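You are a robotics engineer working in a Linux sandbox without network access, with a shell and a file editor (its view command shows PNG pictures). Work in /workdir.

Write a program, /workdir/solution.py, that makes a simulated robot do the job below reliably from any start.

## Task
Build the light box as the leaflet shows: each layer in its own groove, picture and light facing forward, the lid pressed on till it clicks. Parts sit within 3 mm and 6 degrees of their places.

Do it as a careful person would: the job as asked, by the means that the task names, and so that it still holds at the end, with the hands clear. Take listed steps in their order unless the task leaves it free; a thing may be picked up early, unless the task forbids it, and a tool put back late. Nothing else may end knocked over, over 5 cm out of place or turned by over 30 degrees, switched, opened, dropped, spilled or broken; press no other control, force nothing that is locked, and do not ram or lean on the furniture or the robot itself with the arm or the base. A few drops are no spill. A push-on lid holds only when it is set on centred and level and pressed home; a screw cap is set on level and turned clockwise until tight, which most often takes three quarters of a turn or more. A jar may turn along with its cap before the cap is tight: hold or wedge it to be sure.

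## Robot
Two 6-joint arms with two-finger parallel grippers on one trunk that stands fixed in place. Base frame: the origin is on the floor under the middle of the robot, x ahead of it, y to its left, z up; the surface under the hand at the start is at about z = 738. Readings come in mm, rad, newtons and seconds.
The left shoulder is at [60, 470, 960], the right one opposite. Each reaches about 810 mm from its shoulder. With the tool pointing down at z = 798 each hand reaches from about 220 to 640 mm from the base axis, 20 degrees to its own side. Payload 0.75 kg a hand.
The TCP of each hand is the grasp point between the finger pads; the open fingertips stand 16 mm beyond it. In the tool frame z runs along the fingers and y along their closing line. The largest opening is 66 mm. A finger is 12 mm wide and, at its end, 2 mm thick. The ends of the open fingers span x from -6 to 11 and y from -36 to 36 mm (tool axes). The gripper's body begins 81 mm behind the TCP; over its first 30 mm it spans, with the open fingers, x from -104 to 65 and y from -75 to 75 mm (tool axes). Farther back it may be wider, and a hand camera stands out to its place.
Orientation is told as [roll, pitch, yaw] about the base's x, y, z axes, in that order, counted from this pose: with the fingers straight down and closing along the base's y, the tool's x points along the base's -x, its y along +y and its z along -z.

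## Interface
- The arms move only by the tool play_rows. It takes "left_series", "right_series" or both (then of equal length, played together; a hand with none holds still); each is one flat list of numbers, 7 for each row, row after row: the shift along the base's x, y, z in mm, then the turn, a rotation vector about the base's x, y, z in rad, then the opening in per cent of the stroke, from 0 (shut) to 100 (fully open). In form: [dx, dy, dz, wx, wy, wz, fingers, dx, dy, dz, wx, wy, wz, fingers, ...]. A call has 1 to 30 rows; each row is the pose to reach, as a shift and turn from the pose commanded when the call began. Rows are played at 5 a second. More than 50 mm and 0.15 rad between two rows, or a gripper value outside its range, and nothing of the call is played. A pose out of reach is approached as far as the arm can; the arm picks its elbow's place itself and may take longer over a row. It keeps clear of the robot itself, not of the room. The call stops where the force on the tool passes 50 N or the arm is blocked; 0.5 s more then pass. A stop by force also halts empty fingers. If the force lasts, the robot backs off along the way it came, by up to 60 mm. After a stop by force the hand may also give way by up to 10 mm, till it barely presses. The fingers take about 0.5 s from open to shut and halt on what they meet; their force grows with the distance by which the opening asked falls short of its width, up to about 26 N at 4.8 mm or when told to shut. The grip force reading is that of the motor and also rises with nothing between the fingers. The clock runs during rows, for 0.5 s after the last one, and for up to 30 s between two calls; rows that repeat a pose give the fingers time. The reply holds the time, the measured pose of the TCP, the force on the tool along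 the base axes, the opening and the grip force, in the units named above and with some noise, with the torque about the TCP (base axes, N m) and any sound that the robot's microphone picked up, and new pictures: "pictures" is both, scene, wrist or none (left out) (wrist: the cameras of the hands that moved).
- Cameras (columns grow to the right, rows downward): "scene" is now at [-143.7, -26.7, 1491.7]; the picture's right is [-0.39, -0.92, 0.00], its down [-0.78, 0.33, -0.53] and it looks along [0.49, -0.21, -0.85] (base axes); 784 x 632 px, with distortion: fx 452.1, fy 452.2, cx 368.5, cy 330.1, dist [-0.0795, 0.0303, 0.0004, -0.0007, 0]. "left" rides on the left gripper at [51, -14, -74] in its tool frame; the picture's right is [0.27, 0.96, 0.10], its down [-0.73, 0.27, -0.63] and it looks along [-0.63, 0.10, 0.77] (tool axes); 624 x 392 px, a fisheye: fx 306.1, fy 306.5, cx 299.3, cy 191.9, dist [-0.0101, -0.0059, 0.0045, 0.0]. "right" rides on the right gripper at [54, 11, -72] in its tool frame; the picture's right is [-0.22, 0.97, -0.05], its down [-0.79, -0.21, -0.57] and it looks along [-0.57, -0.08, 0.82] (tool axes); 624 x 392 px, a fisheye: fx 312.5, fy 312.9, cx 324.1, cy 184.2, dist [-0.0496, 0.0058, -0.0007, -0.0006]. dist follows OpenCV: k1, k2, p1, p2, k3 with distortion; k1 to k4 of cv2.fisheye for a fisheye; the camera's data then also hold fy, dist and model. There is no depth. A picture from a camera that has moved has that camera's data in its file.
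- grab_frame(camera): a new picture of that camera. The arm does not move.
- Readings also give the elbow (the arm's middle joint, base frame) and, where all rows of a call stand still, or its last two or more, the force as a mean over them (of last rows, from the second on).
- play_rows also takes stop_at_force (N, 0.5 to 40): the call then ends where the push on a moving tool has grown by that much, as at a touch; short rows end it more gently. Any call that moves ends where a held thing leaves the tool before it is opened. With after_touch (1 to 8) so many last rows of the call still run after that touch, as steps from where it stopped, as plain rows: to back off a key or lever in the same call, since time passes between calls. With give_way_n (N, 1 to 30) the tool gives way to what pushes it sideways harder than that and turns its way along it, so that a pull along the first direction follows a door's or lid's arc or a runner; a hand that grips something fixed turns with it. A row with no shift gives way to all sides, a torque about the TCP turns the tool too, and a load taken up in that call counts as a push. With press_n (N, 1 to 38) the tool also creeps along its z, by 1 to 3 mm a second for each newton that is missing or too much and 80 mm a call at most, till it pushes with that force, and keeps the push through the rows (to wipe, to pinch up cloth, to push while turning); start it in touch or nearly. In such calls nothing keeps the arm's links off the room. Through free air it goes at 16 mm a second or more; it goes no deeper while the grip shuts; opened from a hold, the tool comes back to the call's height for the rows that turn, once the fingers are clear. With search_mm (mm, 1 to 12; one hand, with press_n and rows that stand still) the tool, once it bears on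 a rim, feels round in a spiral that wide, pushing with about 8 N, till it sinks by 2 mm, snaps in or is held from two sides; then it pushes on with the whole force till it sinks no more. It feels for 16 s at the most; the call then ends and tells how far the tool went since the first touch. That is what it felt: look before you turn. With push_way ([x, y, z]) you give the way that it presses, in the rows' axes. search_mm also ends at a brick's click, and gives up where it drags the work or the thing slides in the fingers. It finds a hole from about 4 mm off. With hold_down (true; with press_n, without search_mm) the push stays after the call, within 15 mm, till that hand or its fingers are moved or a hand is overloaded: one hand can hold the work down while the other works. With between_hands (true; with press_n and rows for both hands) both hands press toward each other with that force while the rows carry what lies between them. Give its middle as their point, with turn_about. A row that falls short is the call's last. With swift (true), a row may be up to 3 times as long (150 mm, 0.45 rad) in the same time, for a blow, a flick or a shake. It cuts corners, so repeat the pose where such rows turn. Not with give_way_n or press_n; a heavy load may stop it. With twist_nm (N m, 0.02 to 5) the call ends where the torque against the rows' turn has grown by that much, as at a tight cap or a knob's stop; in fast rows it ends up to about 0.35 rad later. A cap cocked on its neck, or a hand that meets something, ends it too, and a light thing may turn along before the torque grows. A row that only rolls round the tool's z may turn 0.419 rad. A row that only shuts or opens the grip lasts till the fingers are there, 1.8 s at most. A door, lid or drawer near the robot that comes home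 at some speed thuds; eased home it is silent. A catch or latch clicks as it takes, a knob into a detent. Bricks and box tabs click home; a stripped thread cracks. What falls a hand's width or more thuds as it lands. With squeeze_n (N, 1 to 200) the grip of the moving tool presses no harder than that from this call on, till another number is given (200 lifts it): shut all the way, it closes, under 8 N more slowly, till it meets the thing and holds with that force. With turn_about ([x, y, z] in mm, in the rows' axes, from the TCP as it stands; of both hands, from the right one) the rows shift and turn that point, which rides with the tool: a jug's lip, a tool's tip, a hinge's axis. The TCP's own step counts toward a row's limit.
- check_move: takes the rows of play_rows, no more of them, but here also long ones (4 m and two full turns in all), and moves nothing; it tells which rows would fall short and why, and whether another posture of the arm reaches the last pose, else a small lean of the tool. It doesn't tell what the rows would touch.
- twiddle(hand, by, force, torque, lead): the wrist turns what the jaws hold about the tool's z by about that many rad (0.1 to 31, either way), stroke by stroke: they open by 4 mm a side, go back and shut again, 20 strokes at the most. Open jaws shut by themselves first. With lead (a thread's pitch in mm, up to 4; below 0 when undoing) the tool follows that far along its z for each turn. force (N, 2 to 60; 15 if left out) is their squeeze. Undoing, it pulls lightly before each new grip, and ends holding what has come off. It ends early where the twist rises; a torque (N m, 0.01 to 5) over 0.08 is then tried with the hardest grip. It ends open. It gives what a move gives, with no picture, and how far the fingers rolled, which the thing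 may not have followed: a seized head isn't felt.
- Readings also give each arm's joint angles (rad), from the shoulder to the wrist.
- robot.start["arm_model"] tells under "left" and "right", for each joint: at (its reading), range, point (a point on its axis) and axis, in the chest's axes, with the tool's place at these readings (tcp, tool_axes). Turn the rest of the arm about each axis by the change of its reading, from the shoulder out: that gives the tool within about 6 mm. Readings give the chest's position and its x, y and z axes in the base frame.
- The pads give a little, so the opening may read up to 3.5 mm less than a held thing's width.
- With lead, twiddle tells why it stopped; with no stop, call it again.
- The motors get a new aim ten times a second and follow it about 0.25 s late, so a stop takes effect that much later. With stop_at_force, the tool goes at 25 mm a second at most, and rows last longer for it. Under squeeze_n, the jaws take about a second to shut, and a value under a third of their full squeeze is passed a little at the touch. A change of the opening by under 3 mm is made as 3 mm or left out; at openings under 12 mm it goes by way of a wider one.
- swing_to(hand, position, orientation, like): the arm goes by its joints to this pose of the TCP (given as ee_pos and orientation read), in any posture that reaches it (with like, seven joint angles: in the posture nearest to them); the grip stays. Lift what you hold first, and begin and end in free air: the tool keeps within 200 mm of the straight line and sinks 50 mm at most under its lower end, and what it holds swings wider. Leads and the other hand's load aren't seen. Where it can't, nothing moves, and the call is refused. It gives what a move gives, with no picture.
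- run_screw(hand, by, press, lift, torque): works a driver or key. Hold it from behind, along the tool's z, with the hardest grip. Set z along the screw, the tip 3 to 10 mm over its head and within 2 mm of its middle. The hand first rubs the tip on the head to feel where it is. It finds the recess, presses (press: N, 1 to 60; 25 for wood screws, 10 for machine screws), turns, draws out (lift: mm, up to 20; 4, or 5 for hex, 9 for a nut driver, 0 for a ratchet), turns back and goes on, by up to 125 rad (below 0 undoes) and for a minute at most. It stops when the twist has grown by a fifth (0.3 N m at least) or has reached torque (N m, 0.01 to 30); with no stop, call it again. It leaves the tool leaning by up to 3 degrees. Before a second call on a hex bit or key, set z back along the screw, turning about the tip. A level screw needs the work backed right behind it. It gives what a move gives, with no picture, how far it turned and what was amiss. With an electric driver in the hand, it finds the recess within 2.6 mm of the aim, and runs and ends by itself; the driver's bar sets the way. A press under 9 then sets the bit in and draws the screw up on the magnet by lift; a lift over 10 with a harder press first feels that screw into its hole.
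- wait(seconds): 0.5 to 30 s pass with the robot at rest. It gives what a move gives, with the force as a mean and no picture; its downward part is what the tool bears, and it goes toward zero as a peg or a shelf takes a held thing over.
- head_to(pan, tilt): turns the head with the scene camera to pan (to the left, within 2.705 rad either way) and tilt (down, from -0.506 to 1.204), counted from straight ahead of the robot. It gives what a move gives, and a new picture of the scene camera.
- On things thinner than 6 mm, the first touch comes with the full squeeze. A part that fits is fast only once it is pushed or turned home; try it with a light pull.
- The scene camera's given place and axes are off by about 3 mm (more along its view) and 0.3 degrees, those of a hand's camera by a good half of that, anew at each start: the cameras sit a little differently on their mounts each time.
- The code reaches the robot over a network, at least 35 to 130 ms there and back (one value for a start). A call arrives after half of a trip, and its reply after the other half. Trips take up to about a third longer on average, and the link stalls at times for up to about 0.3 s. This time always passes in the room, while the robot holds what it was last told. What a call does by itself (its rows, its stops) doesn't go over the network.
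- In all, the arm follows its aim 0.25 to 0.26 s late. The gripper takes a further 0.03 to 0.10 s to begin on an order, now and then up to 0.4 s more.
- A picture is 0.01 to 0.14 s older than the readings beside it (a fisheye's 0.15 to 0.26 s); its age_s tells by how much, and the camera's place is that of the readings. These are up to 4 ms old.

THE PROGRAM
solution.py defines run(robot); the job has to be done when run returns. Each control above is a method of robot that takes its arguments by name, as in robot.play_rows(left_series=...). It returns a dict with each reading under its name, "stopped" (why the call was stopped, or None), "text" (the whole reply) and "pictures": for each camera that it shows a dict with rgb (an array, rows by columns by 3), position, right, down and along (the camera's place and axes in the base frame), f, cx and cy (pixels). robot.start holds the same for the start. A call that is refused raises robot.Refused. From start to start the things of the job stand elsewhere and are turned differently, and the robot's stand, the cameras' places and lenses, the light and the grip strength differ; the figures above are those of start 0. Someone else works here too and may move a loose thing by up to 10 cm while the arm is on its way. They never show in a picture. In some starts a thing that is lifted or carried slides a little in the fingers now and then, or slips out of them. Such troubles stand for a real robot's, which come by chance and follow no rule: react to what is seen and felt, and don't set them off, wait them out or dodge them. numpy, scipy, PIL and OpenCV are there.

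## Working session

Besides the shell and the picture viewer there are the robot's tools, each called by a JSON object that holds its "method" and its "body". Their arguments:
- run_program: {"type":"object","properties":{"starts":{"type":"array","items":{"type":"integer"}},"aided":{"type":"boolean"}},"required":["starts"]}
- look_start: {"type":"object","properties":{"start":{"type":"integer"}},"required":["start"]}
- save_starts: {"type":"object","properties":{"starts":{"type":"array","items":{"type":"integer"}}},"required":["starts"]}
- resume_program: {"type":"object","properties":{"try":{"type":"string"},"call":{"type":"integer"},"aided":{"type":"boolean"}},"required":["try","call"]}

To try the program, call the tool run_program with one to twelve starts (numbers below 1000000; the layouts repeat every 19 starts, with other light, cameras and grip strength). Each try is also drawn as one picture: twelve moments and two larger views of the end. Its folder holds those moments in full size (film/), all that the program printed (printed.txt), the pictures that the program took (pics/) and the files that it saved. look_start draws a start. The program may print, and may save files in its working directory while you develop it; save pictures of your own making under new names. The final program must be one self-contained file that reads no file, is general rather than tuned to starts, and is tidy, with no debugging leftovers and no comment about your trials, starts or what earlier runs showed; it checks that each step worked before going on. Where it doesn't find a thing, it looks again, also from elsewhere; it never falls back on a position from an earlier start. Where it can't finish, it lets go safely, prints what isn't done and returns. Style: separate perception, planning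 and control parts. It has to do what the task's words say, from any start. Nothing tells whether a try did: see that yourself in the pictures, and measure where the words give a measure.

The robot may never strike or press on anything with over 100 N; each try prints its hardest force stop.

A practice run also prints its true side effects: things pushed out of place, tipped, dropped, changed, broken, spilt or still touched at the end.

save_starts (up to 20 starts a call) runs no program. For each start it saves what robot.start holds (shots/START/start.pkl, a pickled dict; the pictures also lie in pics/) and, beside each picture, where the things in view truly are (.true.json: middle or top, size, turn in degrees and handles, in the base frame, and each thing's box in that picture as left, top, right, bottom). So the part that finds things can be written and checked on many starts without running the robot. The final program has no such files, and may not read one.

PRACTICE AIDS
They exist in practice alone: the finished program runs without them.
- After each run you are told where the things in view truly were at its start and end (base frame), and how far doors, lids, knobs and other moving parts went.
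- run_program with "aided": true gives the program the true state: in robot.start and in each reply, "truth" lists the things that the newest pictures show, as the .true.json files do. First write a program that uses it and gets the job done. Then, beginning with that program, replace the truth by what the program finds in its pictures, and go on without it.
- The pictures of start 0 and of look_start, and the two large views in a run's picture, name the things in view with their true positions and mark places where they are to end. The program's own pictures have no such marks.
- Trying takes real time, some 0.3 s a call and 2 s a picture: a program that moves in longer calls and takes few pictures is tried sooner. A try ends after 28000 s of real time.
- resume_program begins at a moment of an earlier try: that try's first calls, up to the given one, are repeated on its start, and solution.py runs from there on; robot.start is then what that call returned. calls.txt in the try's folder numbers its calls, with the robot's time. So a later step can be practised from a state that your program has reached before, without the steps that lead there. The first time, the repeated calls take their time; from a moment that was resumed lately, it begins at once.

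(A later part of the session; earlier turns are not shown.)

View /workdir/tmp/a.png

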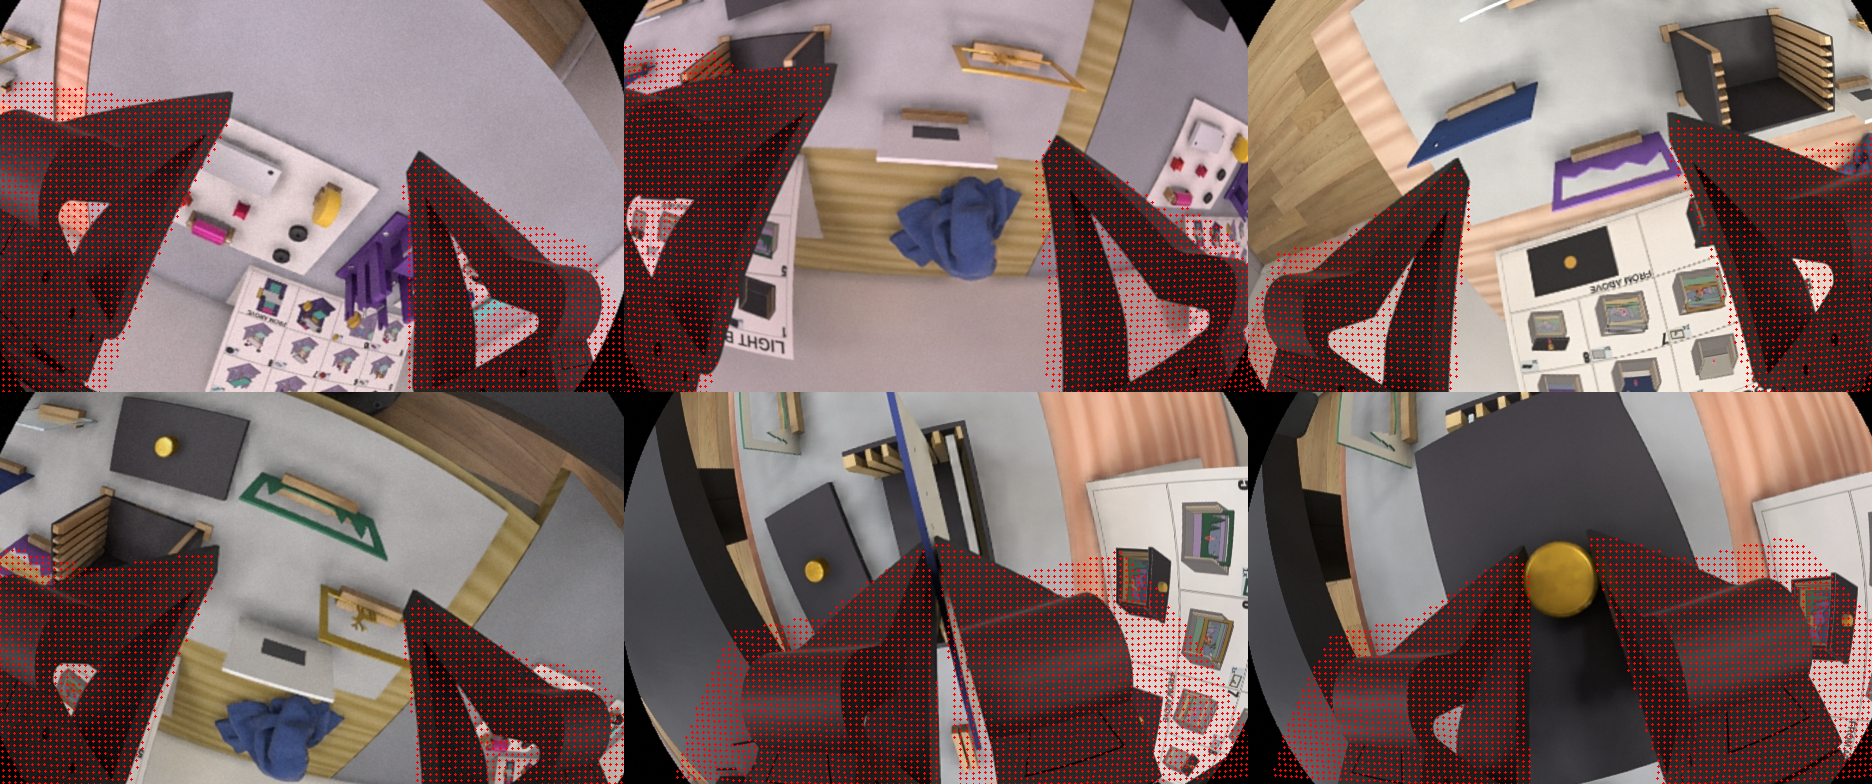

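```bash
cd /workdir && ls -la . src tmp runs
```

```text
.:
total 52
drwxr-xr-x  8 agent agent  4096 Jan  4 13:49 .
drwxr-xr-x 22 root  root   4096 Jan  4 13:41 ..
drwxr-xr-x  2 agent agent  4096 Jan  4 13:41 pics
drwxr-xr-x  8 agent agent  4096 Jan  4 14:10 runs
drwxr-xr-x 22 agent agent  4096 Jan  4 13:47 shots
-rw-r--r--  1 agent agent 10792 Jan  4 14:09 solution.py
drwxr-xr-x  2 agent agent  4096 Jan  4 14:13 src
drwxr-xr-x  3 agent agent  4096 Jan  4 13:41 start0
drwxr-xr-x  2 agent agent  4096 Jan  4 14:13 tmp

runs:
total 32
drwxr-xr-x 8 agent agent 4096 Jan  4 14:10 .
drwxr-xr-x 8 agent agent 4096 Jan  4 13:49 ..
drwxr-xr-x 4 agent agent 4096 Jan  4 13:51 002_start0
drwxr-xr-x 4 agent agent 4096 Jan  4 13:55 003_start0
drwxr-xr-x 4 agent agent 4096 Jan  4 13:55 003_start7
drwxr-xr-x 4 agent agent 4096 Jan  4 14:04 004_start0
drwxr-xr-x 4 agent agent 4096 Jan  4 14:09 005_start0
drwxr-xr-x 4 agent agent 4096 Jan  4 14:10 006_start0

src:
total 76
drwxr-xr-x 2 agent agent  4096 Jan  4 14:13 .
drwxr-xr-x 8 agent agent  4096 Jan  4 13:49 ..
-rw-r--r-- 1 agent agent  5414 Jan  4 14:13 a_geometry.py
-rw-r--r-- 1 agent agent  3235 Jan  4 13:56 arm0.py
-rw-r--r-- 1 agent agent  7581 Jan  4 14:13 b_models.py
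-rw-r--r-- 1 agent agent 14378 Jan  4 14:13 c_vision.py
-rw-r--r-- 1 agent agent  2433 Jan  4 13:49 exp1.py
-rw-r--r-- 1 agent agent  3738 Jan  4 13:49 kin.py
-rw-r--r-- 1 agent agent  1126 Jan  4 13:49 run1.py
-rw-r--r-- 1 agent agent  1007 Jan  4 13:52 run2.py
-rw-r--r-- 1 agent agent  1903 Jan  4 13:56 run3.py
-rw-r--r-- 1 agent agent  3043 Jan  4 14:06 run4.py
-rw-r--r-- 1 agent agent   835 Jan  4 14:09 run5.py
-rw-r--r-- 1 agent agent  2984 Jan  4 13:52 vis0.py

tmp:
total 17844
drwxr-xr-x 2 agent agent    4096 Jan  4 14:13 .
drwxr-xr-x 8 agent agent    4096 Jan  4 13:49 ..
-rw-r--r-- 1 agent agent 2310623 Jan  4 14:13 a.png
-rw-r--r-- 1 agent agent    5513 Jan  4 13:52 ba.py
-rw-r--r-- 1 agent agent    1794 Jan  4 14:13 dbg.py
-rw-r--r-- 1 agent agent    1563 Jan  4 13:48 feas.py
-rw-r--r-- 1 agent agent 3877968 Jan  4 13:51 m0.png
-rw-r--r-- 1 agent agent 3768167 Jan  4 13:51 m1.png
-rw-r--r-- 1 agent agent 2816226 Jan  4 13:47 m2.png
-rw-r--r-- 1 agent agent 2690330 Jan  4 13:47 m3.png
-rw-r--r-- 1 agent agent 2739675 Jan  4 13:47 m4.png
-rw-r--r-- 1 agent agent     542 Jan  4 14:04 mont.py
-rw-r--r-- 1 agent agent     956 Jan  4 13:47 summ.py
-rw-r--r-- 1 agent agent     428 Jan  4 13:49 t1.py
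-rw-r--r-- 1 agent agent     602 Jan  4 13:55 t2.py
-rw-r--r-- 1 agent agent    1518 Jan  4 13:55 t3.py
-rw-r--r-- 1 agent agent    1052 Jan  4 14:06 t4.py
-rw-r--r-- 1 agent agent    2357 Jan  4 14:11 t5.py
-rw-r--r-- 1 agent agent    1349 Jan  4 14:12 t6.py
-rw-r--r-- 1 agent agent     765 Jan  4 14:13 t7.py
```

```bash
cd /workdir && cat src/a_geometry.py src/b_models.py
```

```text
"""Builds the light box: six layers go into their grooves, back to front, and the lid is pressed on.

The parts of this file: geometry, models of the kit and the hand, perception, planning, control, the job.
Lengths are in mm and angles in rad. The axes of the case and of every part in its place are
x from the front to the back, y to the left and z up; the origin is the middle of the underside.
"""
import heapq
import itertools
from collections import namedtuple

import cv2
import numpy as np
from scipy import ndimage
from scipy.spatial import ConvexHull
from scipy.spatial.distance import cdist
from scipy.spatial.transform import Rotation

DEG = np.pi / 180
X, Y, Z = np.eye(3)
FINGERS_DOWN = np.diag([-1.0, 1.0, -1.0])


class Trouble(Exception):
    """A step did not work."""


# ======================================================================== geometry

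def rot(vector):
    return cv2.Rodrigues(np.asarray(vector, float))[0]


def rotvec(matrix):
    return Rotation.from_matrix(matrix).as_rotvec()


def rx(a):
    c, s = np.cos(a), np.sin(a)
    return np.array([[1, 0, 0], [0, c, -s], [0, s, c]])


def ry(a):
    c, s = np.cos(a), np.sin(a)
    return np.array([[c, 0, s], [0, 1, 0], [-s, 0, c]])


def rz(a):
    c, s = np.cos(a), np.sin(a)
    return np.array([[c, -s, 0], [s, c, 0], [0, 0, 1]])


def pose(R=None, p=(0, 0, 0)):
    T = np.eye(4)
    if R is not None:
        T[:3, :3] = R
    T[:3, 3] = p
    return T


def shift(x=0.0, y=0.0, z=0.0):
    return pose(p=(x, y, z))


def inv(T):
    return pose(T[:3, :3].T, -T[:3, :3].T @ T[:3, 3])


def apply(T, points):
    return np.asarray(points, float) @ T[:3, :3].T + T[:3, 3]


def norm(v):
    return np.linalg.norm(v, axis=-1)


def unit(v):
    v = np.asarray(v, float)
    return v / np.maximum(norm(v), 1e-12)[..., None]


def twist(T):
    """Turn and shift of a pose as six numbers."""
    return np.r_[rotvec(T[:3, :3]), T[:3, 3]]


def untwist(d):
    return pose(rot(d[:3]), d[3:6])


def blend(A, B, share):
    """The pose at a share of the straight way from A to B."""
    return A @ untwist(twist(inv(A) @ B) * share)


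def heading(T):
    return np.arctan2(-T[0, 1], T[1, 1])


def upright(T):
    return pose(rz(heading(T)), T[:3, 3])


def tilt(T):
    return np.arccos(np.clip(T[2, 2], -1, 1))


def corners(low, high):
    return np.array(list(itertools.product(*zip(low, high))), float)


def grid(*axes):
    return np.stack(np.meshgrid(*axes, indexing="ij"), -1).reshape(-1, len(axes)).astype(float)


class Kinematics:
    """Closed-form model of one arm. Joints: waist, shoulder, elbow, forearm roll, wrist bend, wrist roll."""

    JOINTS = [0, 1, 3, 4, 5, 6]

    def __init__(self, start, side):
        model = start["arm_model"][side]
        point, axis = np.array(model["point"]), np.array(model["axis"])
        upper, fore, hand = point[3] - point[1], point[5] - point[3], np.array(model["tcp"]) - point[5]
        self.shoulder = point[1] + start["chest position"]
        self.upper, self.fore, self.hand = norm(upper), norm(fore), norm(hand)
        self.crank = np.arctan2(np.cross(axis[1], Z) @ upper, upper[2]) - model["at"][1]
        self.sign = np.sign([axis[0, 2], 1, 1, axis[4] @ fore, 1, axis[6] @ hand])
        self.low, self.high = np.array(model["range"])[self.JOINTS].T

    def joints(self, reading):
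        return np.array(reading)[self.JOINTS] * self.sign

    def links(self, q):
        """Elbow point, wrist point and tool pose."""
        waist = rz(q[0])
        elbow = self.shoulder + waist @ ry(q[1] + self.crank)[:, 2] * self.upper
        forearm = waist @ ry(q[1] + q[2])
        wrist = elbow + forearm[:, 2] * self.fore
        R = forearm @ rz(q[3]) @ ry(q[4]) @ rz(q[5])
        return elbow, wrist, pose(R, wrist + R[:, 2] * self.hand)

    def forward(self, q):
        return self.links(q)[2]

    def to_wrist(self, T):
        return T[:3, 3] - T[:3, 2] * self.hand - self.shoulder

    def spare(self, T):
        """How much farther the arm could stretch."""
        return self.upper + self.fore - norm(self.to_wrist(T))

    def inverse(self, T):
        """Joints for a tool pose with the elbow up; for a pose out of reach, those of the stretched arm."""
        w = self.to_wrist(T)
        a, b = self.upper, self.fore
        d = min(max(norm(w), 60.0), a + b - 0.5)
        slope = np.arctan2(np.hypot(w[0], w[1]), w[2])
        q0 = np.arctan2(w[1], w[0])
        q1 = slope - np.arccos((a * a + d * d - b * b) / (2 * a * d)) - self.crank
        q2 = slope + np.arccos((b * b + d * d - a * a) / (2 * b * d)) - q1
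        M = (rz(q0) @ ry(q1 + q2)).T @ T[:3, :3]
        bend = np.arccos(min(max(M[2, 2], -1.0), 1.0))
        return np.array([q0, q1, q2, np.arctan2(M[1, 2], M[0, 2]), bend, np.arctan2(M[2, 1], -M[2, 0])])

    def jacobian(self, q):
        """Twist of the tool, in its own axes, for each joint."""
        back = inv(self.forward(q))
        return np.column_stack([twist(back @ self.forward(q + step)) / 1e-5 for step in np.eye(6) * 1e-5])

    def load(self, q):
        """The arm's own weight on each joint, about 1 when it is large."""
        def energy(joints):
            elbow, wrist, T = self.links(joints)
            return elbow[2] + 1.4 * wrist[2] + 72 * T[2, 2]
        rest = energy(q)
        return np.array([rest - energy(q + step) for step in np.eye(6) * 1e-5]) / 1e-5 / [700, 700, 400, 70, 70, 70]


# ======================================================================== models of the kit and the hand
# Sizes of the kit are those at scale 1; its scale is measured with the cameras.

CASE_HALF = np.array([41.8, 75.0])
CASE_HEIGHT = 111.3
CASE_WALL = 3.6
CASE_FLOOR = 9.5
FUNNEL_DEPTH = 7.7
RIB_TIP, RIB_FACE, GROOVE_BED = 62.9, 61.1, 67.7
Groove = namedtuple("Groove", "x mouth width")
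GROOVES = [Groove(29.5, 11.2, 6.5)] + [Groove(16.12 - 11.45 * i, 7.8, 3.1) for i in range(5)]

LAYER_HALF, LAYER_HEIGHT = 66.8, 100.2
THICKNESS = {"panel": 5.6, "night": 2.2, "hill": 2.2, "fir": 2.2, "stag": 2.2, "pane": 1.8}
PICTURES = ("night", "hill", "fir", "stag")
HOLDER_HALF, HOLDER_HEIGHT = np.array([9.0, 40.0]), 17.0

LID_HALF = np.array([46.3, 79.4])
LID_HEIGHT, LID_SKIRT = 12.2, 8.9
KNOB_RADIUS, KNOB_TOP = 11.1, 29.0

STROKE = 66.0
FINGERTIP = 16.0


def hull(points):
    """Bounding planes of a convex solid."""
    return np.unique(ConvexHull(points).equations.round(6), axis=0)


class Shape:
    """Convex solids, and points on the edges of their faces.

    An edge point counts while its own face is seen and the face beyond the edge is turned
    toward the eye by less than `limit` (0: only as an outline). `look` names what the own face
    looks like, and `span` is the face's width, which has to fill a few pixels.
    """

    FIELDS = ("point", "step", "inward", "face", "beyond", "limit", "span", "weight", "look")

    def __init__(self):
        self.solids, self.rows = [], []

    def edge(self, a, b, inward, face, beyond, look, count, limit=0.0, span=1e3, weight=1.0):
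        a, b = np.array(a, float), np.array(b, float)
        for share in (np.arange(count) + 1) / (count + 1):
            self.rows.append((a + (b - a) * share, (b - a) / count, inward, face, beyond, limit, span, weight, look))

    def prism(self, outline, bottom, top, look, spacing, hidden_foot=0.0):
        """An upright prism on a counter-clockwise outline."""
        outline = np.column_stack([outline, np.zeros(len(outline))])
        self.solids.append(hull(np.vstack([outline + Z * bottom, outline + Z * top])))
        sides = np.roll(outline, -1, 0) - outline
        normals = unit(np.cross(sides, Z))
        rising = max(2, int((top - bottom) / spacing))
        for i, (a, side, normal) in enumerate(zip(outline, sides, normals)):
            count = max(2, int(norm(side) / spacing))
            span = min(np.ptp(outline @ normal), top - bottom)
            weight = 3.0 if norm(side) < 0.1 * np.ptp(outline @ normal) else 1.0
            for height, cap in ((top, Z), (bottom, -Z)):
                ends = a + Z * height, a + side + Z * height
                self.edge(*ends, -normal, cap, normal, look, count, weight=weight)
                self.edge(*ends, -cap, normal, cap, look, count, weight=weight)
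                self.edge(*ends, -normal, cap, -normal, "crease", count, span=span, weight=0.5 * weight)
            ends = a + Z * bottom, a + Z * top
            self.edge(*ends, unit(side), normal, normals[i - 1], look, rising)
            self.edge(*ends, -unit(sides[i - 1]), normals[i - 1], normal, look, rising)

    def done(self):
        for name, column in zip(self.FIELDS, zip(*self.rows)):
            setattr(self, name, np.array(column))
        return self


def rectangle(half):
    return np.array([(1, -1), (1, 1), (-1, 1), (-1, -1)]) * np.asarray(half)


def case_shape():
    shape = Shape()
    (d, w), top, low = CASE_HALF, CASE_HEIGHT, CASE_HEIGHT - FUNNEL_DEPTH
    back, mouth = d - CASE_WALL, w - CASE_WALL
    shape.solids += [hull(corners((back, -w, 0), (d, w, top))), hull(corners((-d, -w, 0), (d, w, CASE_FLOOR)))]

    def outline(a, b, one, other, count):
        shape.edge(a, b, -other, one, other, "darker", count)
        shape.edge(a, b, -one, other, one, "darker", count)

    outline((d, -w, top), (d, w, top), Z, X, 24)
    for s in (-1, 1):
        out = s * Y
        outline((s * d, -60, 0), (s * d, 60, 0), -Z, s * X, 14)
        outline((-28, s * w, 0), (28, s * w, 0), -Z, out, 8)
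        outline((-d, s * w, top), (d, s * w, top), Z, out, 16)
        for end in (-1, 1):
            outline((end * d, s * w, 8), (end * d, s * w, top), end * X, out, 14)
        shape.solids.append(hull(np.vstack([corners((-d, s * GROOVE_BED, 0), (d, s * w, low)),
                                            corners((-d, s * mouth, top), (d, s * w, top))])))
        shape.edge((-d, s * GROOVE_BED, 12), (-d, s * GROOVE_BED, low), -out, -X, Z, "brighter", 12, 2, 7)
        shape.edge((-d, s * RIB_FACE, 12), (-d, s * RIB_FACE, low), out, -X, -out, "brighter", 10, span=7)
        bounds = [Groove(back, 0, 0)] + GROOVES + [Groove(-d, 0, 0)]
        for behind, before in zip(bounds, bounds[1:]):
            a, b = before.x + before.mouth / 2, behind.x - behind.mouth / 2
            a_low, b_low = before.x + before.width / 2, behind.x - behind.width / 2
            shape.solids.append(hull(np.vstack([corners((a_low, s * RIB_FACE, 0), (b_low, s * mouth, low)),
                                                corners((a, s * RIB_TIP, top), (b, s * mouth, top))])))
            for x, x_low, inward, groove in ((a, a_low, X, before), (b, b_low, -X, behind)):
                if x > -d:
                    shape.edge((x, s * RIB_TIP, top), (x, s * mouth, top), inward, Z, Z, "brighter", 3, 2, 4.5)
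                if groove.width:
                    shape.edge((x_low, s * RIB_FACE, 15), (x_low, s * RIB_FACE, low), inward,
                               unit(-0.3 * out - inward), -inward, "brighter", 5, 0.05, weight=0.6)
            shape.edge((a, s * mouth, top), (b, s * mouth, top), -out, Z, Z, "brighter", 2, 2)
            shape.edge((a, s * RIB_TIP, top), (b, s * RIB_TIP, top), out, Z, Z, "brighter", 2, 2)
    return shape.done()


def layer_shape(name):
    shape = Shape()
    shape.prism(rectangle((THICKNESS[name] / 2, LAYER_HALF)), 0, LAYER_HEIGHT, name, 4.5)
    return shape.done()


def lid_shape():
    shape = Shape()
    shape.prism(rectangle(LID_HALF), 0, LID_HEIGHT, "black", 4.0)
    around = np.arange(20) * 18 * DEG
    shape.prism(KNOB_RADIUS * np.column_stack([np.cos(around), np.sin(around)]), LID_HEIGHT, KNOB_TOP, "brass", 4.0)
    return shape.done()


def holder_shape():
    shape = Shape()
    shape.solids.append(hull(corners((*-HOLDER_HALF, -1), (*HOLDER_HALF, HOLDER_HEIGHT))))
    return shape


def hand_shape(width):
    """What a hand hides from a camera, with the fingers that far apart."""
    shape = Shape()
    for s in (-1, 1):
        inner = s * width / 2
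        shape.solids.append(hull(np.vstack([corners((-7, inner + s * 0.8, 17), (7, inner + s * 4, 17)),
                                            corners((-26, inner + s * 6, -45), (26, inner + s * 27, -45))])))
        shape.solids.append(hull(corners((-27, inner + s * 6, -85), (27, inner + s * 37, -34))))
    shape.solids.append(hull(corners((-40, -75, -125), (36, 75, -80))))
    return shape


SHAPES = {name: layer_shape(name) for name in THICKNESS}
SHAPES.update(case=case_shape(), lid=lid_shape(), holder=holder_shape())


def extent(name):
    """Lowest and highest corner of the box around a part."""
    if name == "case":
        return np.array([(*-CASE_HALF, 0), (*CASE_HALF, CASE_HEIGHT)])
    if name == "lid":
        return np.array([(*-LID_HALF, 0), (*LID_HALF, LID_HEIGHT)])
    if name == "holder":
        return np.array([(*-HOLDER_HALF, 0), (*HOLDER_HALF, HOLDER_HEIGHT)])
    return np.array([(-THICKNESS[name] / 2, -LAYER_HALF, 0), (THICKNESS[name] / 2, LAYER_HALF, LAYER_HEIGHT)])
```

```bash
cd /workdir && cat src/c_vision.py; cat tmp/dbg.py
```

```text
# ======================================================================== perception: pictures and colours

def sample(image, px):
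    """Bilinear values of an image at an array of pixels."""
    flat = np.clip(px, -1e4, 1e4).reshape(-1, 2)
    padded = np.zeros((len(flat) // 2048 + 1, 2048, 2), np.float32)
    padded.reshape(-1, 2)[:len(flat)] = flat
    values = cv2.remap(image, padded, None, cv2.INTER_LINEAR, borderMode=cv2.BORDER_REPLICATE)
    return values.reshape((-1,) + image.shape[2:])[:len(flat)].reshape(px.shape[:-1] + image.shape[2:])


def ramp(value, zero, one):
    return np.clip((value - zero) / (one - zero), 0, 1)


class View:
    """A picture with its lens. `colour` is balanced so that the room's light grey reads 1."""

    def __init__(self, picture):
        self.height, self.width = picture["rgb"].shape[:2]
        self.focal = np.array([picture["f"], picture.get("fy", picture["f"])])
        self.centre = np.array([picture["cx"], picture["cy"]])
        self.dist = np.array(picture.get("dist", np.zeros(5)), float)
        self.fisheye = picture.get("model") == "fisheye"
        axes = np.column_stack([picture["right"], picture["down"], picture["along"]])
        self.told = pose(Rotation.from_matrix(axes).as_matrix(), picture["position"])
        colour = cv2.GaussianBlur(picture["rgb"].astype(np.float32), (0, 0), 0.6)
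        self.colour = colour / self.light_grey(colour[::4, ::4].reshape(-1, 3) + 1)
        self.grey = self.colour.mean(2)

    @staticmethod
    def light_grey(pixels):
        level = pixels.min(1)
        pixels = pixels[level > 0.6 * np.percentile(level, 95)]
        grey = np.median(pixels[pixels.min(1) >= np.median(pixels.min(1))], 0)
        for _ in range(2):
            tint = np.ptp(np.log(pixels / grey), axis=1)
            grey = np.median(pixels[tint <= max(0.1, np.percentile(tint, 20))], 0)
        return grey

    def bend(self, angle):
        k, a = self.dist, np.minimum(angle * angle, 1.7)
        return 1 + a * (k[0] + a * (k[1] + a * (k[2] + a * k[3])))

    def project(self, points):
        """Pixels of points given in the camera's axes."""
        x, y, z = np.moveaxis(points, -1, 0)
        if self.fisheye:
            r = np.maximum(np.hypot(x, y), 1e-9)
            angle = np.arctan2(r, z)
            gain = angle * self.bend(angle) / r
            a, b = x * gain, y * gain
        else:
            k = self.dist
            x, y = x / np.maximum(z, 1e-3), y / np.maximum(z, 1e-3)
            r = np.minimum(x * x + y * y, 3.0)
            gain = 1 + r * (k[0] + r * (k[1] + r * k[4]))
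            a = x * gain + 2 * k[2] * x * y + k[3] * (r + 2 * x * x)
            b = y * gain + 2 * k[3] * x * y + k[2] * (r + 2 * y * y)
        return np.stack([a, b], -1) * self.focal + self.centre

    def pixels(self, points):
        """Pixels of points in the base frame, by the camera's place as told."""
        return self.project(apply(inv(self.told), points))

    def inside(self, px, margin=3):
        within = np.all((px > margin) & (px < np.array([self.width, self.height]) - 1 - margin), -1)
        return within & (norm(px - self.centre) < 0.48 * self.width) if self.fisheye else within


HUES = {"night": (225, 22, 0.22), "hill": (275, 22, 0.14), "fir": (148, 35, 0.2), "stag": (45, 16, 0.38),
        "brass": (42, 16, 0.4), "wood": (36, 16, 0.2)}


def likeness(look, colour):
    """How much balanced colours look like a material, from 0 to 1."""
    r, g, b = np.moveaxis(colour, -1, 0)
    level = (r + g + b) / 3
    cos, sin = r - (g + b) / 2, (g - b) * 0.866
    tint = np.hypot(cos, sin) / (np.maximum(np.maximum(r, g), b) + 0.05)
    if look in HUES:
        hue, width, least = HUES[look]
        off = np.abs((np.arctan2(sin, cos) / DEG - hue + 180) % 360 - 180)
        return ramp(off, 1.5 * width, 0.8 * width) * ramp(tint, 0.6 * least, 1.3 * least)
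    if look == "black":
        return ramp(level, 0.75, 0.55) * ramp(tint, 0.4, 0.25)
    return ramp(level, 0.35, 0.7) * ramp(tint, 0.4, 0.25)


def edge_merit(look, inside, outside):
    """How well the colours on the two sides of an edge suit it."""
    rise = inside.mean(-1) - outside.mean(-1)
    if look == "crease":
        return np.ones_like(rise)
    if look == "brighter":
        return 1.0 * (rise > 0)
    if look == "darker":
        return (rise < 0) * (0.3 + 0.7 * ramp(inside.mean(-1), 0.9, 0.6))
    if look == "black":
        return likeness(look, inside) * np.where(rise < 0, 1.0, 0.6)
    if look in HUES:
        own = likeness(look, inside) * (1 - 0.7 * likeness(look, outside))
        return own if look == "brass" else np.maximum(own, 0.1 + 0.25 * likeness("pale", inside))
    return 0.25 + 0.75 * likeness("pale", inside)


# ======================================================================== perception: fitting shapes to edges

class Frame:
    """A pose, parent @ T @ tail, that a fit may adjust between T and tail.

    `spread` holds the standard deviations of turn, shift and scale there, or is a square root of their covariance.
    """

    def __init__(self, T, spread=(), parent=None, tail=np.eye(4)):
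        self.T, self.parent, self.tail = T, parent, tail
        spread = np.array(spread, float)
        spread = np.diag(spread)[:, spread > 0] if spread.ndim == 1 else spread
        self.basis = np.vstack([spread, np.zeros((7 - len(spread), spread.shape[1]))])
        self.x = np.zeros(spread.shape[1])
        self.covariance = self.basis @ self.basis.T

    def local(self):
        return self.T @ untwist(self.basis @ self.x) @ self.tail

    def world(self):
        return self.local() if self.parent is None else self.parent.world() @ self.local()

    def growth(self):
        return 1 + self.basis[6] @ self.x


Body = namedtuple("Body", "shape frame scale")
Shot = namedtuple("Shot", "view frame")
Match = namedtuple("Match", "share count")


def placing(body):
    return body.frame.world() @ np.diag([body.scale * body.frame.growth()] * 3 + [1.0])


def hidden(bodies, eye, points):
    """Which points have one of the bodies between them and the eye."""
    blocked = np.zeros(len(points), bool)
    points = points + 0.7 * unit(eye - points)
    for body in bodies:
        back = np.linalg.inv(placing(body))
        start = apply(back, points)
        way = apply(back, eye) - start
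        for planes in body.shape.solids:
            height, rate = start @ planes[:, :3].T + planes[:, 3] + 0.15, way @ planes[:, :3].T + 1e-9
            cut = -height / rate
            blocked |= np.where(rate < 0, cut, 0).max(1, initial=0) < np.where(rate > 0, cut, 1).min(1, initial=1)
    return blocked


class Trace:
    """The edge points of a body that a shot shows, with their pixels and outward directions."""

    def __init__(self, shot, body, screens):
        self.shot, self.body = shot, body
        shape, view = body.shape, shot.view
        eye, place = shot.frame.world()[:3, 3], placing(body)
        to_eye = unit(apply(np.linalg.inv(place), eye) - shape.point)
        index = np.flatnonzero(((shape.face * to_eye).sum(1) > 0) & ((shape.beyond * to_eye).sum(1) < shape.limit))
        points = shape.point[index]
        px = self.pixels(points)
        step = (self.pixels(points + 0.1 * shape.step[index]) - px) * 10
        normal = unit(step[:, ::-1] * [-1, 1])
        inward = ((self.pixels(points + 0.1 * shape.inward[index]) - px) * normal).sum(1) * 10
        keep = view.inside(px) & (np.abs(inward) * shape.span[index] > 2.8)
        keep[keep] = ~hidden(screens, eye, apply(place, points[keep]))
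        self.points, self.px, self.look = points[keep], px[keep], shape.look[index][keep]
        self.normal = -(normal * np.sign(inward)[:, None])[keep]
        self.weight = (shape.weight[index] * np.minimum(1, norm(step) / 2.5))[keep]

    def pixels(self, points):
        return self.shot.view.project(apply(inv(self.shot.frame.world()) @ placing(self.body), points))

    def offsets(self):
        """How far the points have moved outward since the trace was made."""
        return ((self.pixels(self.points) - self.px) * self.normal).sum(1)

    def peaks(self, reach, count):
        """Outward offsets and merits of the best edges in the picture near each point."""
        along = np.arange(-reach - 2.5, reach + 2.6, 0.5)
        line = self.px[:, None] + self.normal[:, None] * along[:, None]
        side = (self.normal[:, ::-1] * [-1, 1])[:, None]
        profile = sum(sample(self.shot.view.colour, line + k * side) for k in (-1, 0, 1)) / 3
        slope = norm(profile[:, 2:] - profile[:, :-2])[:, 3:-3]
        before, middle, after = slope[:, :-2], slope[:, 1:-1], slope[:, 2:]
        inside, outside = profile[:, 2:-8], profile[:, 9:-1]
        merit = (middle > before) & (middle >= after)
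        merit = merit * middle ** 2 / (middle ** 2 + (0.03 + 0.035 * profile[:, 5:-5].mean(-1)) ** 2)
        for look in set(self.look):
            rows = self.look == look
            merit[rows] *= edge_merit(look, inside[rows], outside[rows])
        merit *= (middle / (ndimage.maximum_filter1d(middle, 11, axis=1) + 1e-6)) ** 0.5
        offset = along[5:-5] + 0.25 * (before - after) / np.minimum(before - 2 * middle + after, -1e-6)
        best = np.argsort(-merit, 1)[:, :count]
        return np.take_along_axis(offset, best, 1), np.take_along_axis(merit, best, 1)

    def match(self):
        """The share of the visible edge that lies on an edge of the picture, and how much is visible."""
        if not len(self.px):
            return Match(0.0, 0.0)
        offset, merit = self.peaks(2, 2)
        hit = (ramp(merit, 0.1, 0.4) * ramp(np.abs(offset), 1.3, 0.7)).max(1)
        return Match(hit @ self.weight / self.weight.sum(), self.weight.sum())


class Fit:
    """Adjusts frames until the edges of the bodies lie on the edges in the shots."""

    def __init__(self, shots, bodies, frames, screens=()):
        self.shots, self.bodies, self.frames = shots, bodies, frames
        self.screens = list(bodies) + list(screens)
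        self.cuts = np.cumsum([len(frame.x) for frame in frames])[:-1]

    def get(self):
        return np.concatenate([frame.x for frame in self.frames])

    def put(self, x):
        for frame, part in zip(self.frames, np.split(x, self.cuts)):
            frame.x = part

    def traces(self):
        return [Trace(shot, body, self.screens) for shot in self.shots for body in self.bodies]

    def jacobian(self, measure):
        x, rest, columns = self.get(), measure(), []
        for step in np.eye(len(x)) * 1e-3:
            self.put(x + step)
            columns.append((measure() - rest) / 1e-3)
        self.put(x)
        return np.stack(columns, -1)

    def sweep(self, reach):
        """Wide search: slides and turns the edge pattern over the first shot, by up to `reach` pixels."""
        trace = self.traces()[0]
        if len(trace.px) < 10:
            return self
        view = trace.shot.view
        level = np.log(view.grey + 0.1)
        slope = np.dstack([ndimage.gaussian_filter(level, 1.4, order) for order in ((0, 1), (1, 0))])
        slope /= norm(slope)[..., None] + 0.04
        some = slice(None, None, max(1, len(trace.px) // 130))
        sign = np.where(trace.look == "brighter", -1, 1) * trace.weight
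        middle = trace.px.mean(0)
        slides = grid(*[np.arange(-reach, reach + 1, 2)] * 2)
        spots, best, target = trace.px - middle, -np.inf, trace.px
        steps = np.arange(-(reach // 16), reach // 16 + 1)
        for turn, zoom in grid(steps * 1.6 * DEG, 1 + steps[np.abs(steps) < 3] * 0.028):
            moved = middle + zoom * spots @ rz(turn)[:2, :2].T
            px = moved[some] + slides[:, None]
            score = (np.einsum("spk,pk->sp", sample(slope, px), trace.normal[some]) * view.inside(px)) @ sign[some]
            if score.max() > best:
                best, target = score.max(), moved + slides[score.argmax()]
        for _ in range(3):
            J = self.jacobian(lambda: trace.pixels(trace.points).ravel()) / 8
            x, miss = self.get(), (target - trace.pixels(trace.points)).ravel() / 8
            self.put(x + np.linalg.solve(J.T @ J + np.eye(len(x)), J.T @ miss - x))
        return self

    def climb(self, reach, guesses=1, finest=0.7):
        """Lets guesses from the frames' spreads settle on edges within `reach` pixels, and keeps the best."""
        traces = [trace for trace in self.traces() if len(trace.px)]
        if not traces:
            return self
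        J = self.jacobian(lambda: np.concatenate([trace.offsets() for trace in traces]))
        found = [trace.peaks(reach, 2 + int(reach) // 6) for trace in traces]
        offset, merit = (np.concatenate(part).astype(np.float32) for part in zip(*found))
        merit *= np.concatenate([trace.weight for trace in traces])[:, None]
        start, size = self.get(), J.shape[1]
        outer = (J[:, :, None] * J[:, None, :]).reshape(len(J), -1)
        room = np.linalg.cholesky(np.linalg.inv(np.eye(size) + J.T @ J / len(J) / (0.6 * reach) ** 2))
        x = start + np.random.default_rng(0).normal(size=(guesses, size)) @ room.T * (np.arange(guesses) > 0)[:, None]
        for width in np.geomspace(max(finest, min(0.6 * reach, 4.0)), finest, 9):
            miss = offset - ((x - start) @ J.T).astype(np.float32)[..., None]
            pull = merit * np.exp(-0.5 * np.minimum((miss / np.float32(width)) ** 2, 60))
            best = np.argsort(0.5 * (x * x).sum(1) - pull.max(2).sum(1))[:max(1, int(0.6 * len(x)))]
            x, miss, pull = x[best], miss[best], pull[best]
            weight = pull.max(2) / max(width, 1.0) ** 2
            miss = (pull ** 2 * miss).sum(2) / ((pull ** 2).sum(2) + 1e-20)
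            stiffness = (weight @ outer).reshape(-1, size, size) + np.eye(size)
            x = x + np.linalg.solve(stiffness, ((weight * miss) @ J - x)[..., None])[..., 0]
        self.put(x[0])
        doubt = np.linalg.inv(stiffness[0])
        for frame, rows in zip(self.frames, np.split(np.arange(size), self.cuts)):
            frame.covariance = frame.basis @ doubt[np.ix_(rows, rows)] @ frame.basis.T
        return self

    def settle(self, reach=4):
        if reach > 8:
            self.climb(reach, 600, 1.3)
        return self.climb(min(reach, 7), 150).climb(3).climb(2)

    def matches(self):
        return [trace.match() for trace in self.traces()]


import pickle,json,glob,time,sys
for _f in sorted(glob.glob('/workdir/src/[a-h]_*.py')): exec(compile(open(_f).read(),_f,'exec'))
np.set_printoptions(precision=2,suppress=True,linewidth=200)
TN={'panel':'light panel','night':'night sky layer','hill':'hill layer','fir':'fir tree layer','stag':'stag layer','pane':'clear pane','lid':'light box lid','case':'light box case'}
def draw(shot,bodies,screens=(),k=2,label=''):
    im=np.clip(shot.view.colour[...,::-1]*170,0,255).astype(np.uint8);im=cv2.resize(im,None,fx=k,fy=k,interpolation=cv2.INTER_CUBIC)
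    for b in bodies:
        t=Trace(shot,b,list(bodies)+list(screens))
        if not len(t.px): continue
        o,m=t.peaks(2,2);hit=(ramp(m,.1,.4)*ramp(np.abs(o),1.3,.7)).max(1)
        for p,h in zip(t.px,hit): cv2.circle(im,tuple(np.round(((p+.5)*k-.5)*16).astype(int)),18,(0,255,0) if h>.5 else (0,0,255),-1,cv2.LINE_AA,4)
    cv2.putText(im,label,(10,20),0,.6,(0,255,255),2)
    return im
def tile(ims,n,name='a'):
    h=max(i.shape[0] for i in ims);w=max(i.shape[1] for i in ims)
    ims=[cv2.copyMakeBorder(i,0,h-i.shape[0],0,w-i.shape[1],0) for i in ims]
    while len(ims)%n: ims.append(ims[0]*0)
    cv2.imwrite(f'/workdir/tmp/{name}.png',np.vstack([np.hstack(ims[j:j+n]) for j in range(0,len(ims),n)]))
def shot_truth(i):
    T={}
    for c in ['left','right','scene']:
        for o in json.load(open(f'/workdir/shots/{i}/pics/000_{c}.true.json'))['things']: T[o['name']]=o
    return T
def tpose(o): return pose(rz((o['yaw']+90)*DEG),[*o['centre'][:2],o['centre'][2]-o['size'][2]/2])
if 'read_pose' not in globals():
  def read_pose(reply, side):
    return pose(Rotation.from_euler("xyz", reply[side + "_orientation"]).as_matrix() @ FINGERS_DOWN, reply[side + "_ee_pos"])
def tw(T): t=twist(T);return np.r_[t[:3]/DEG,t[3:]]
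```

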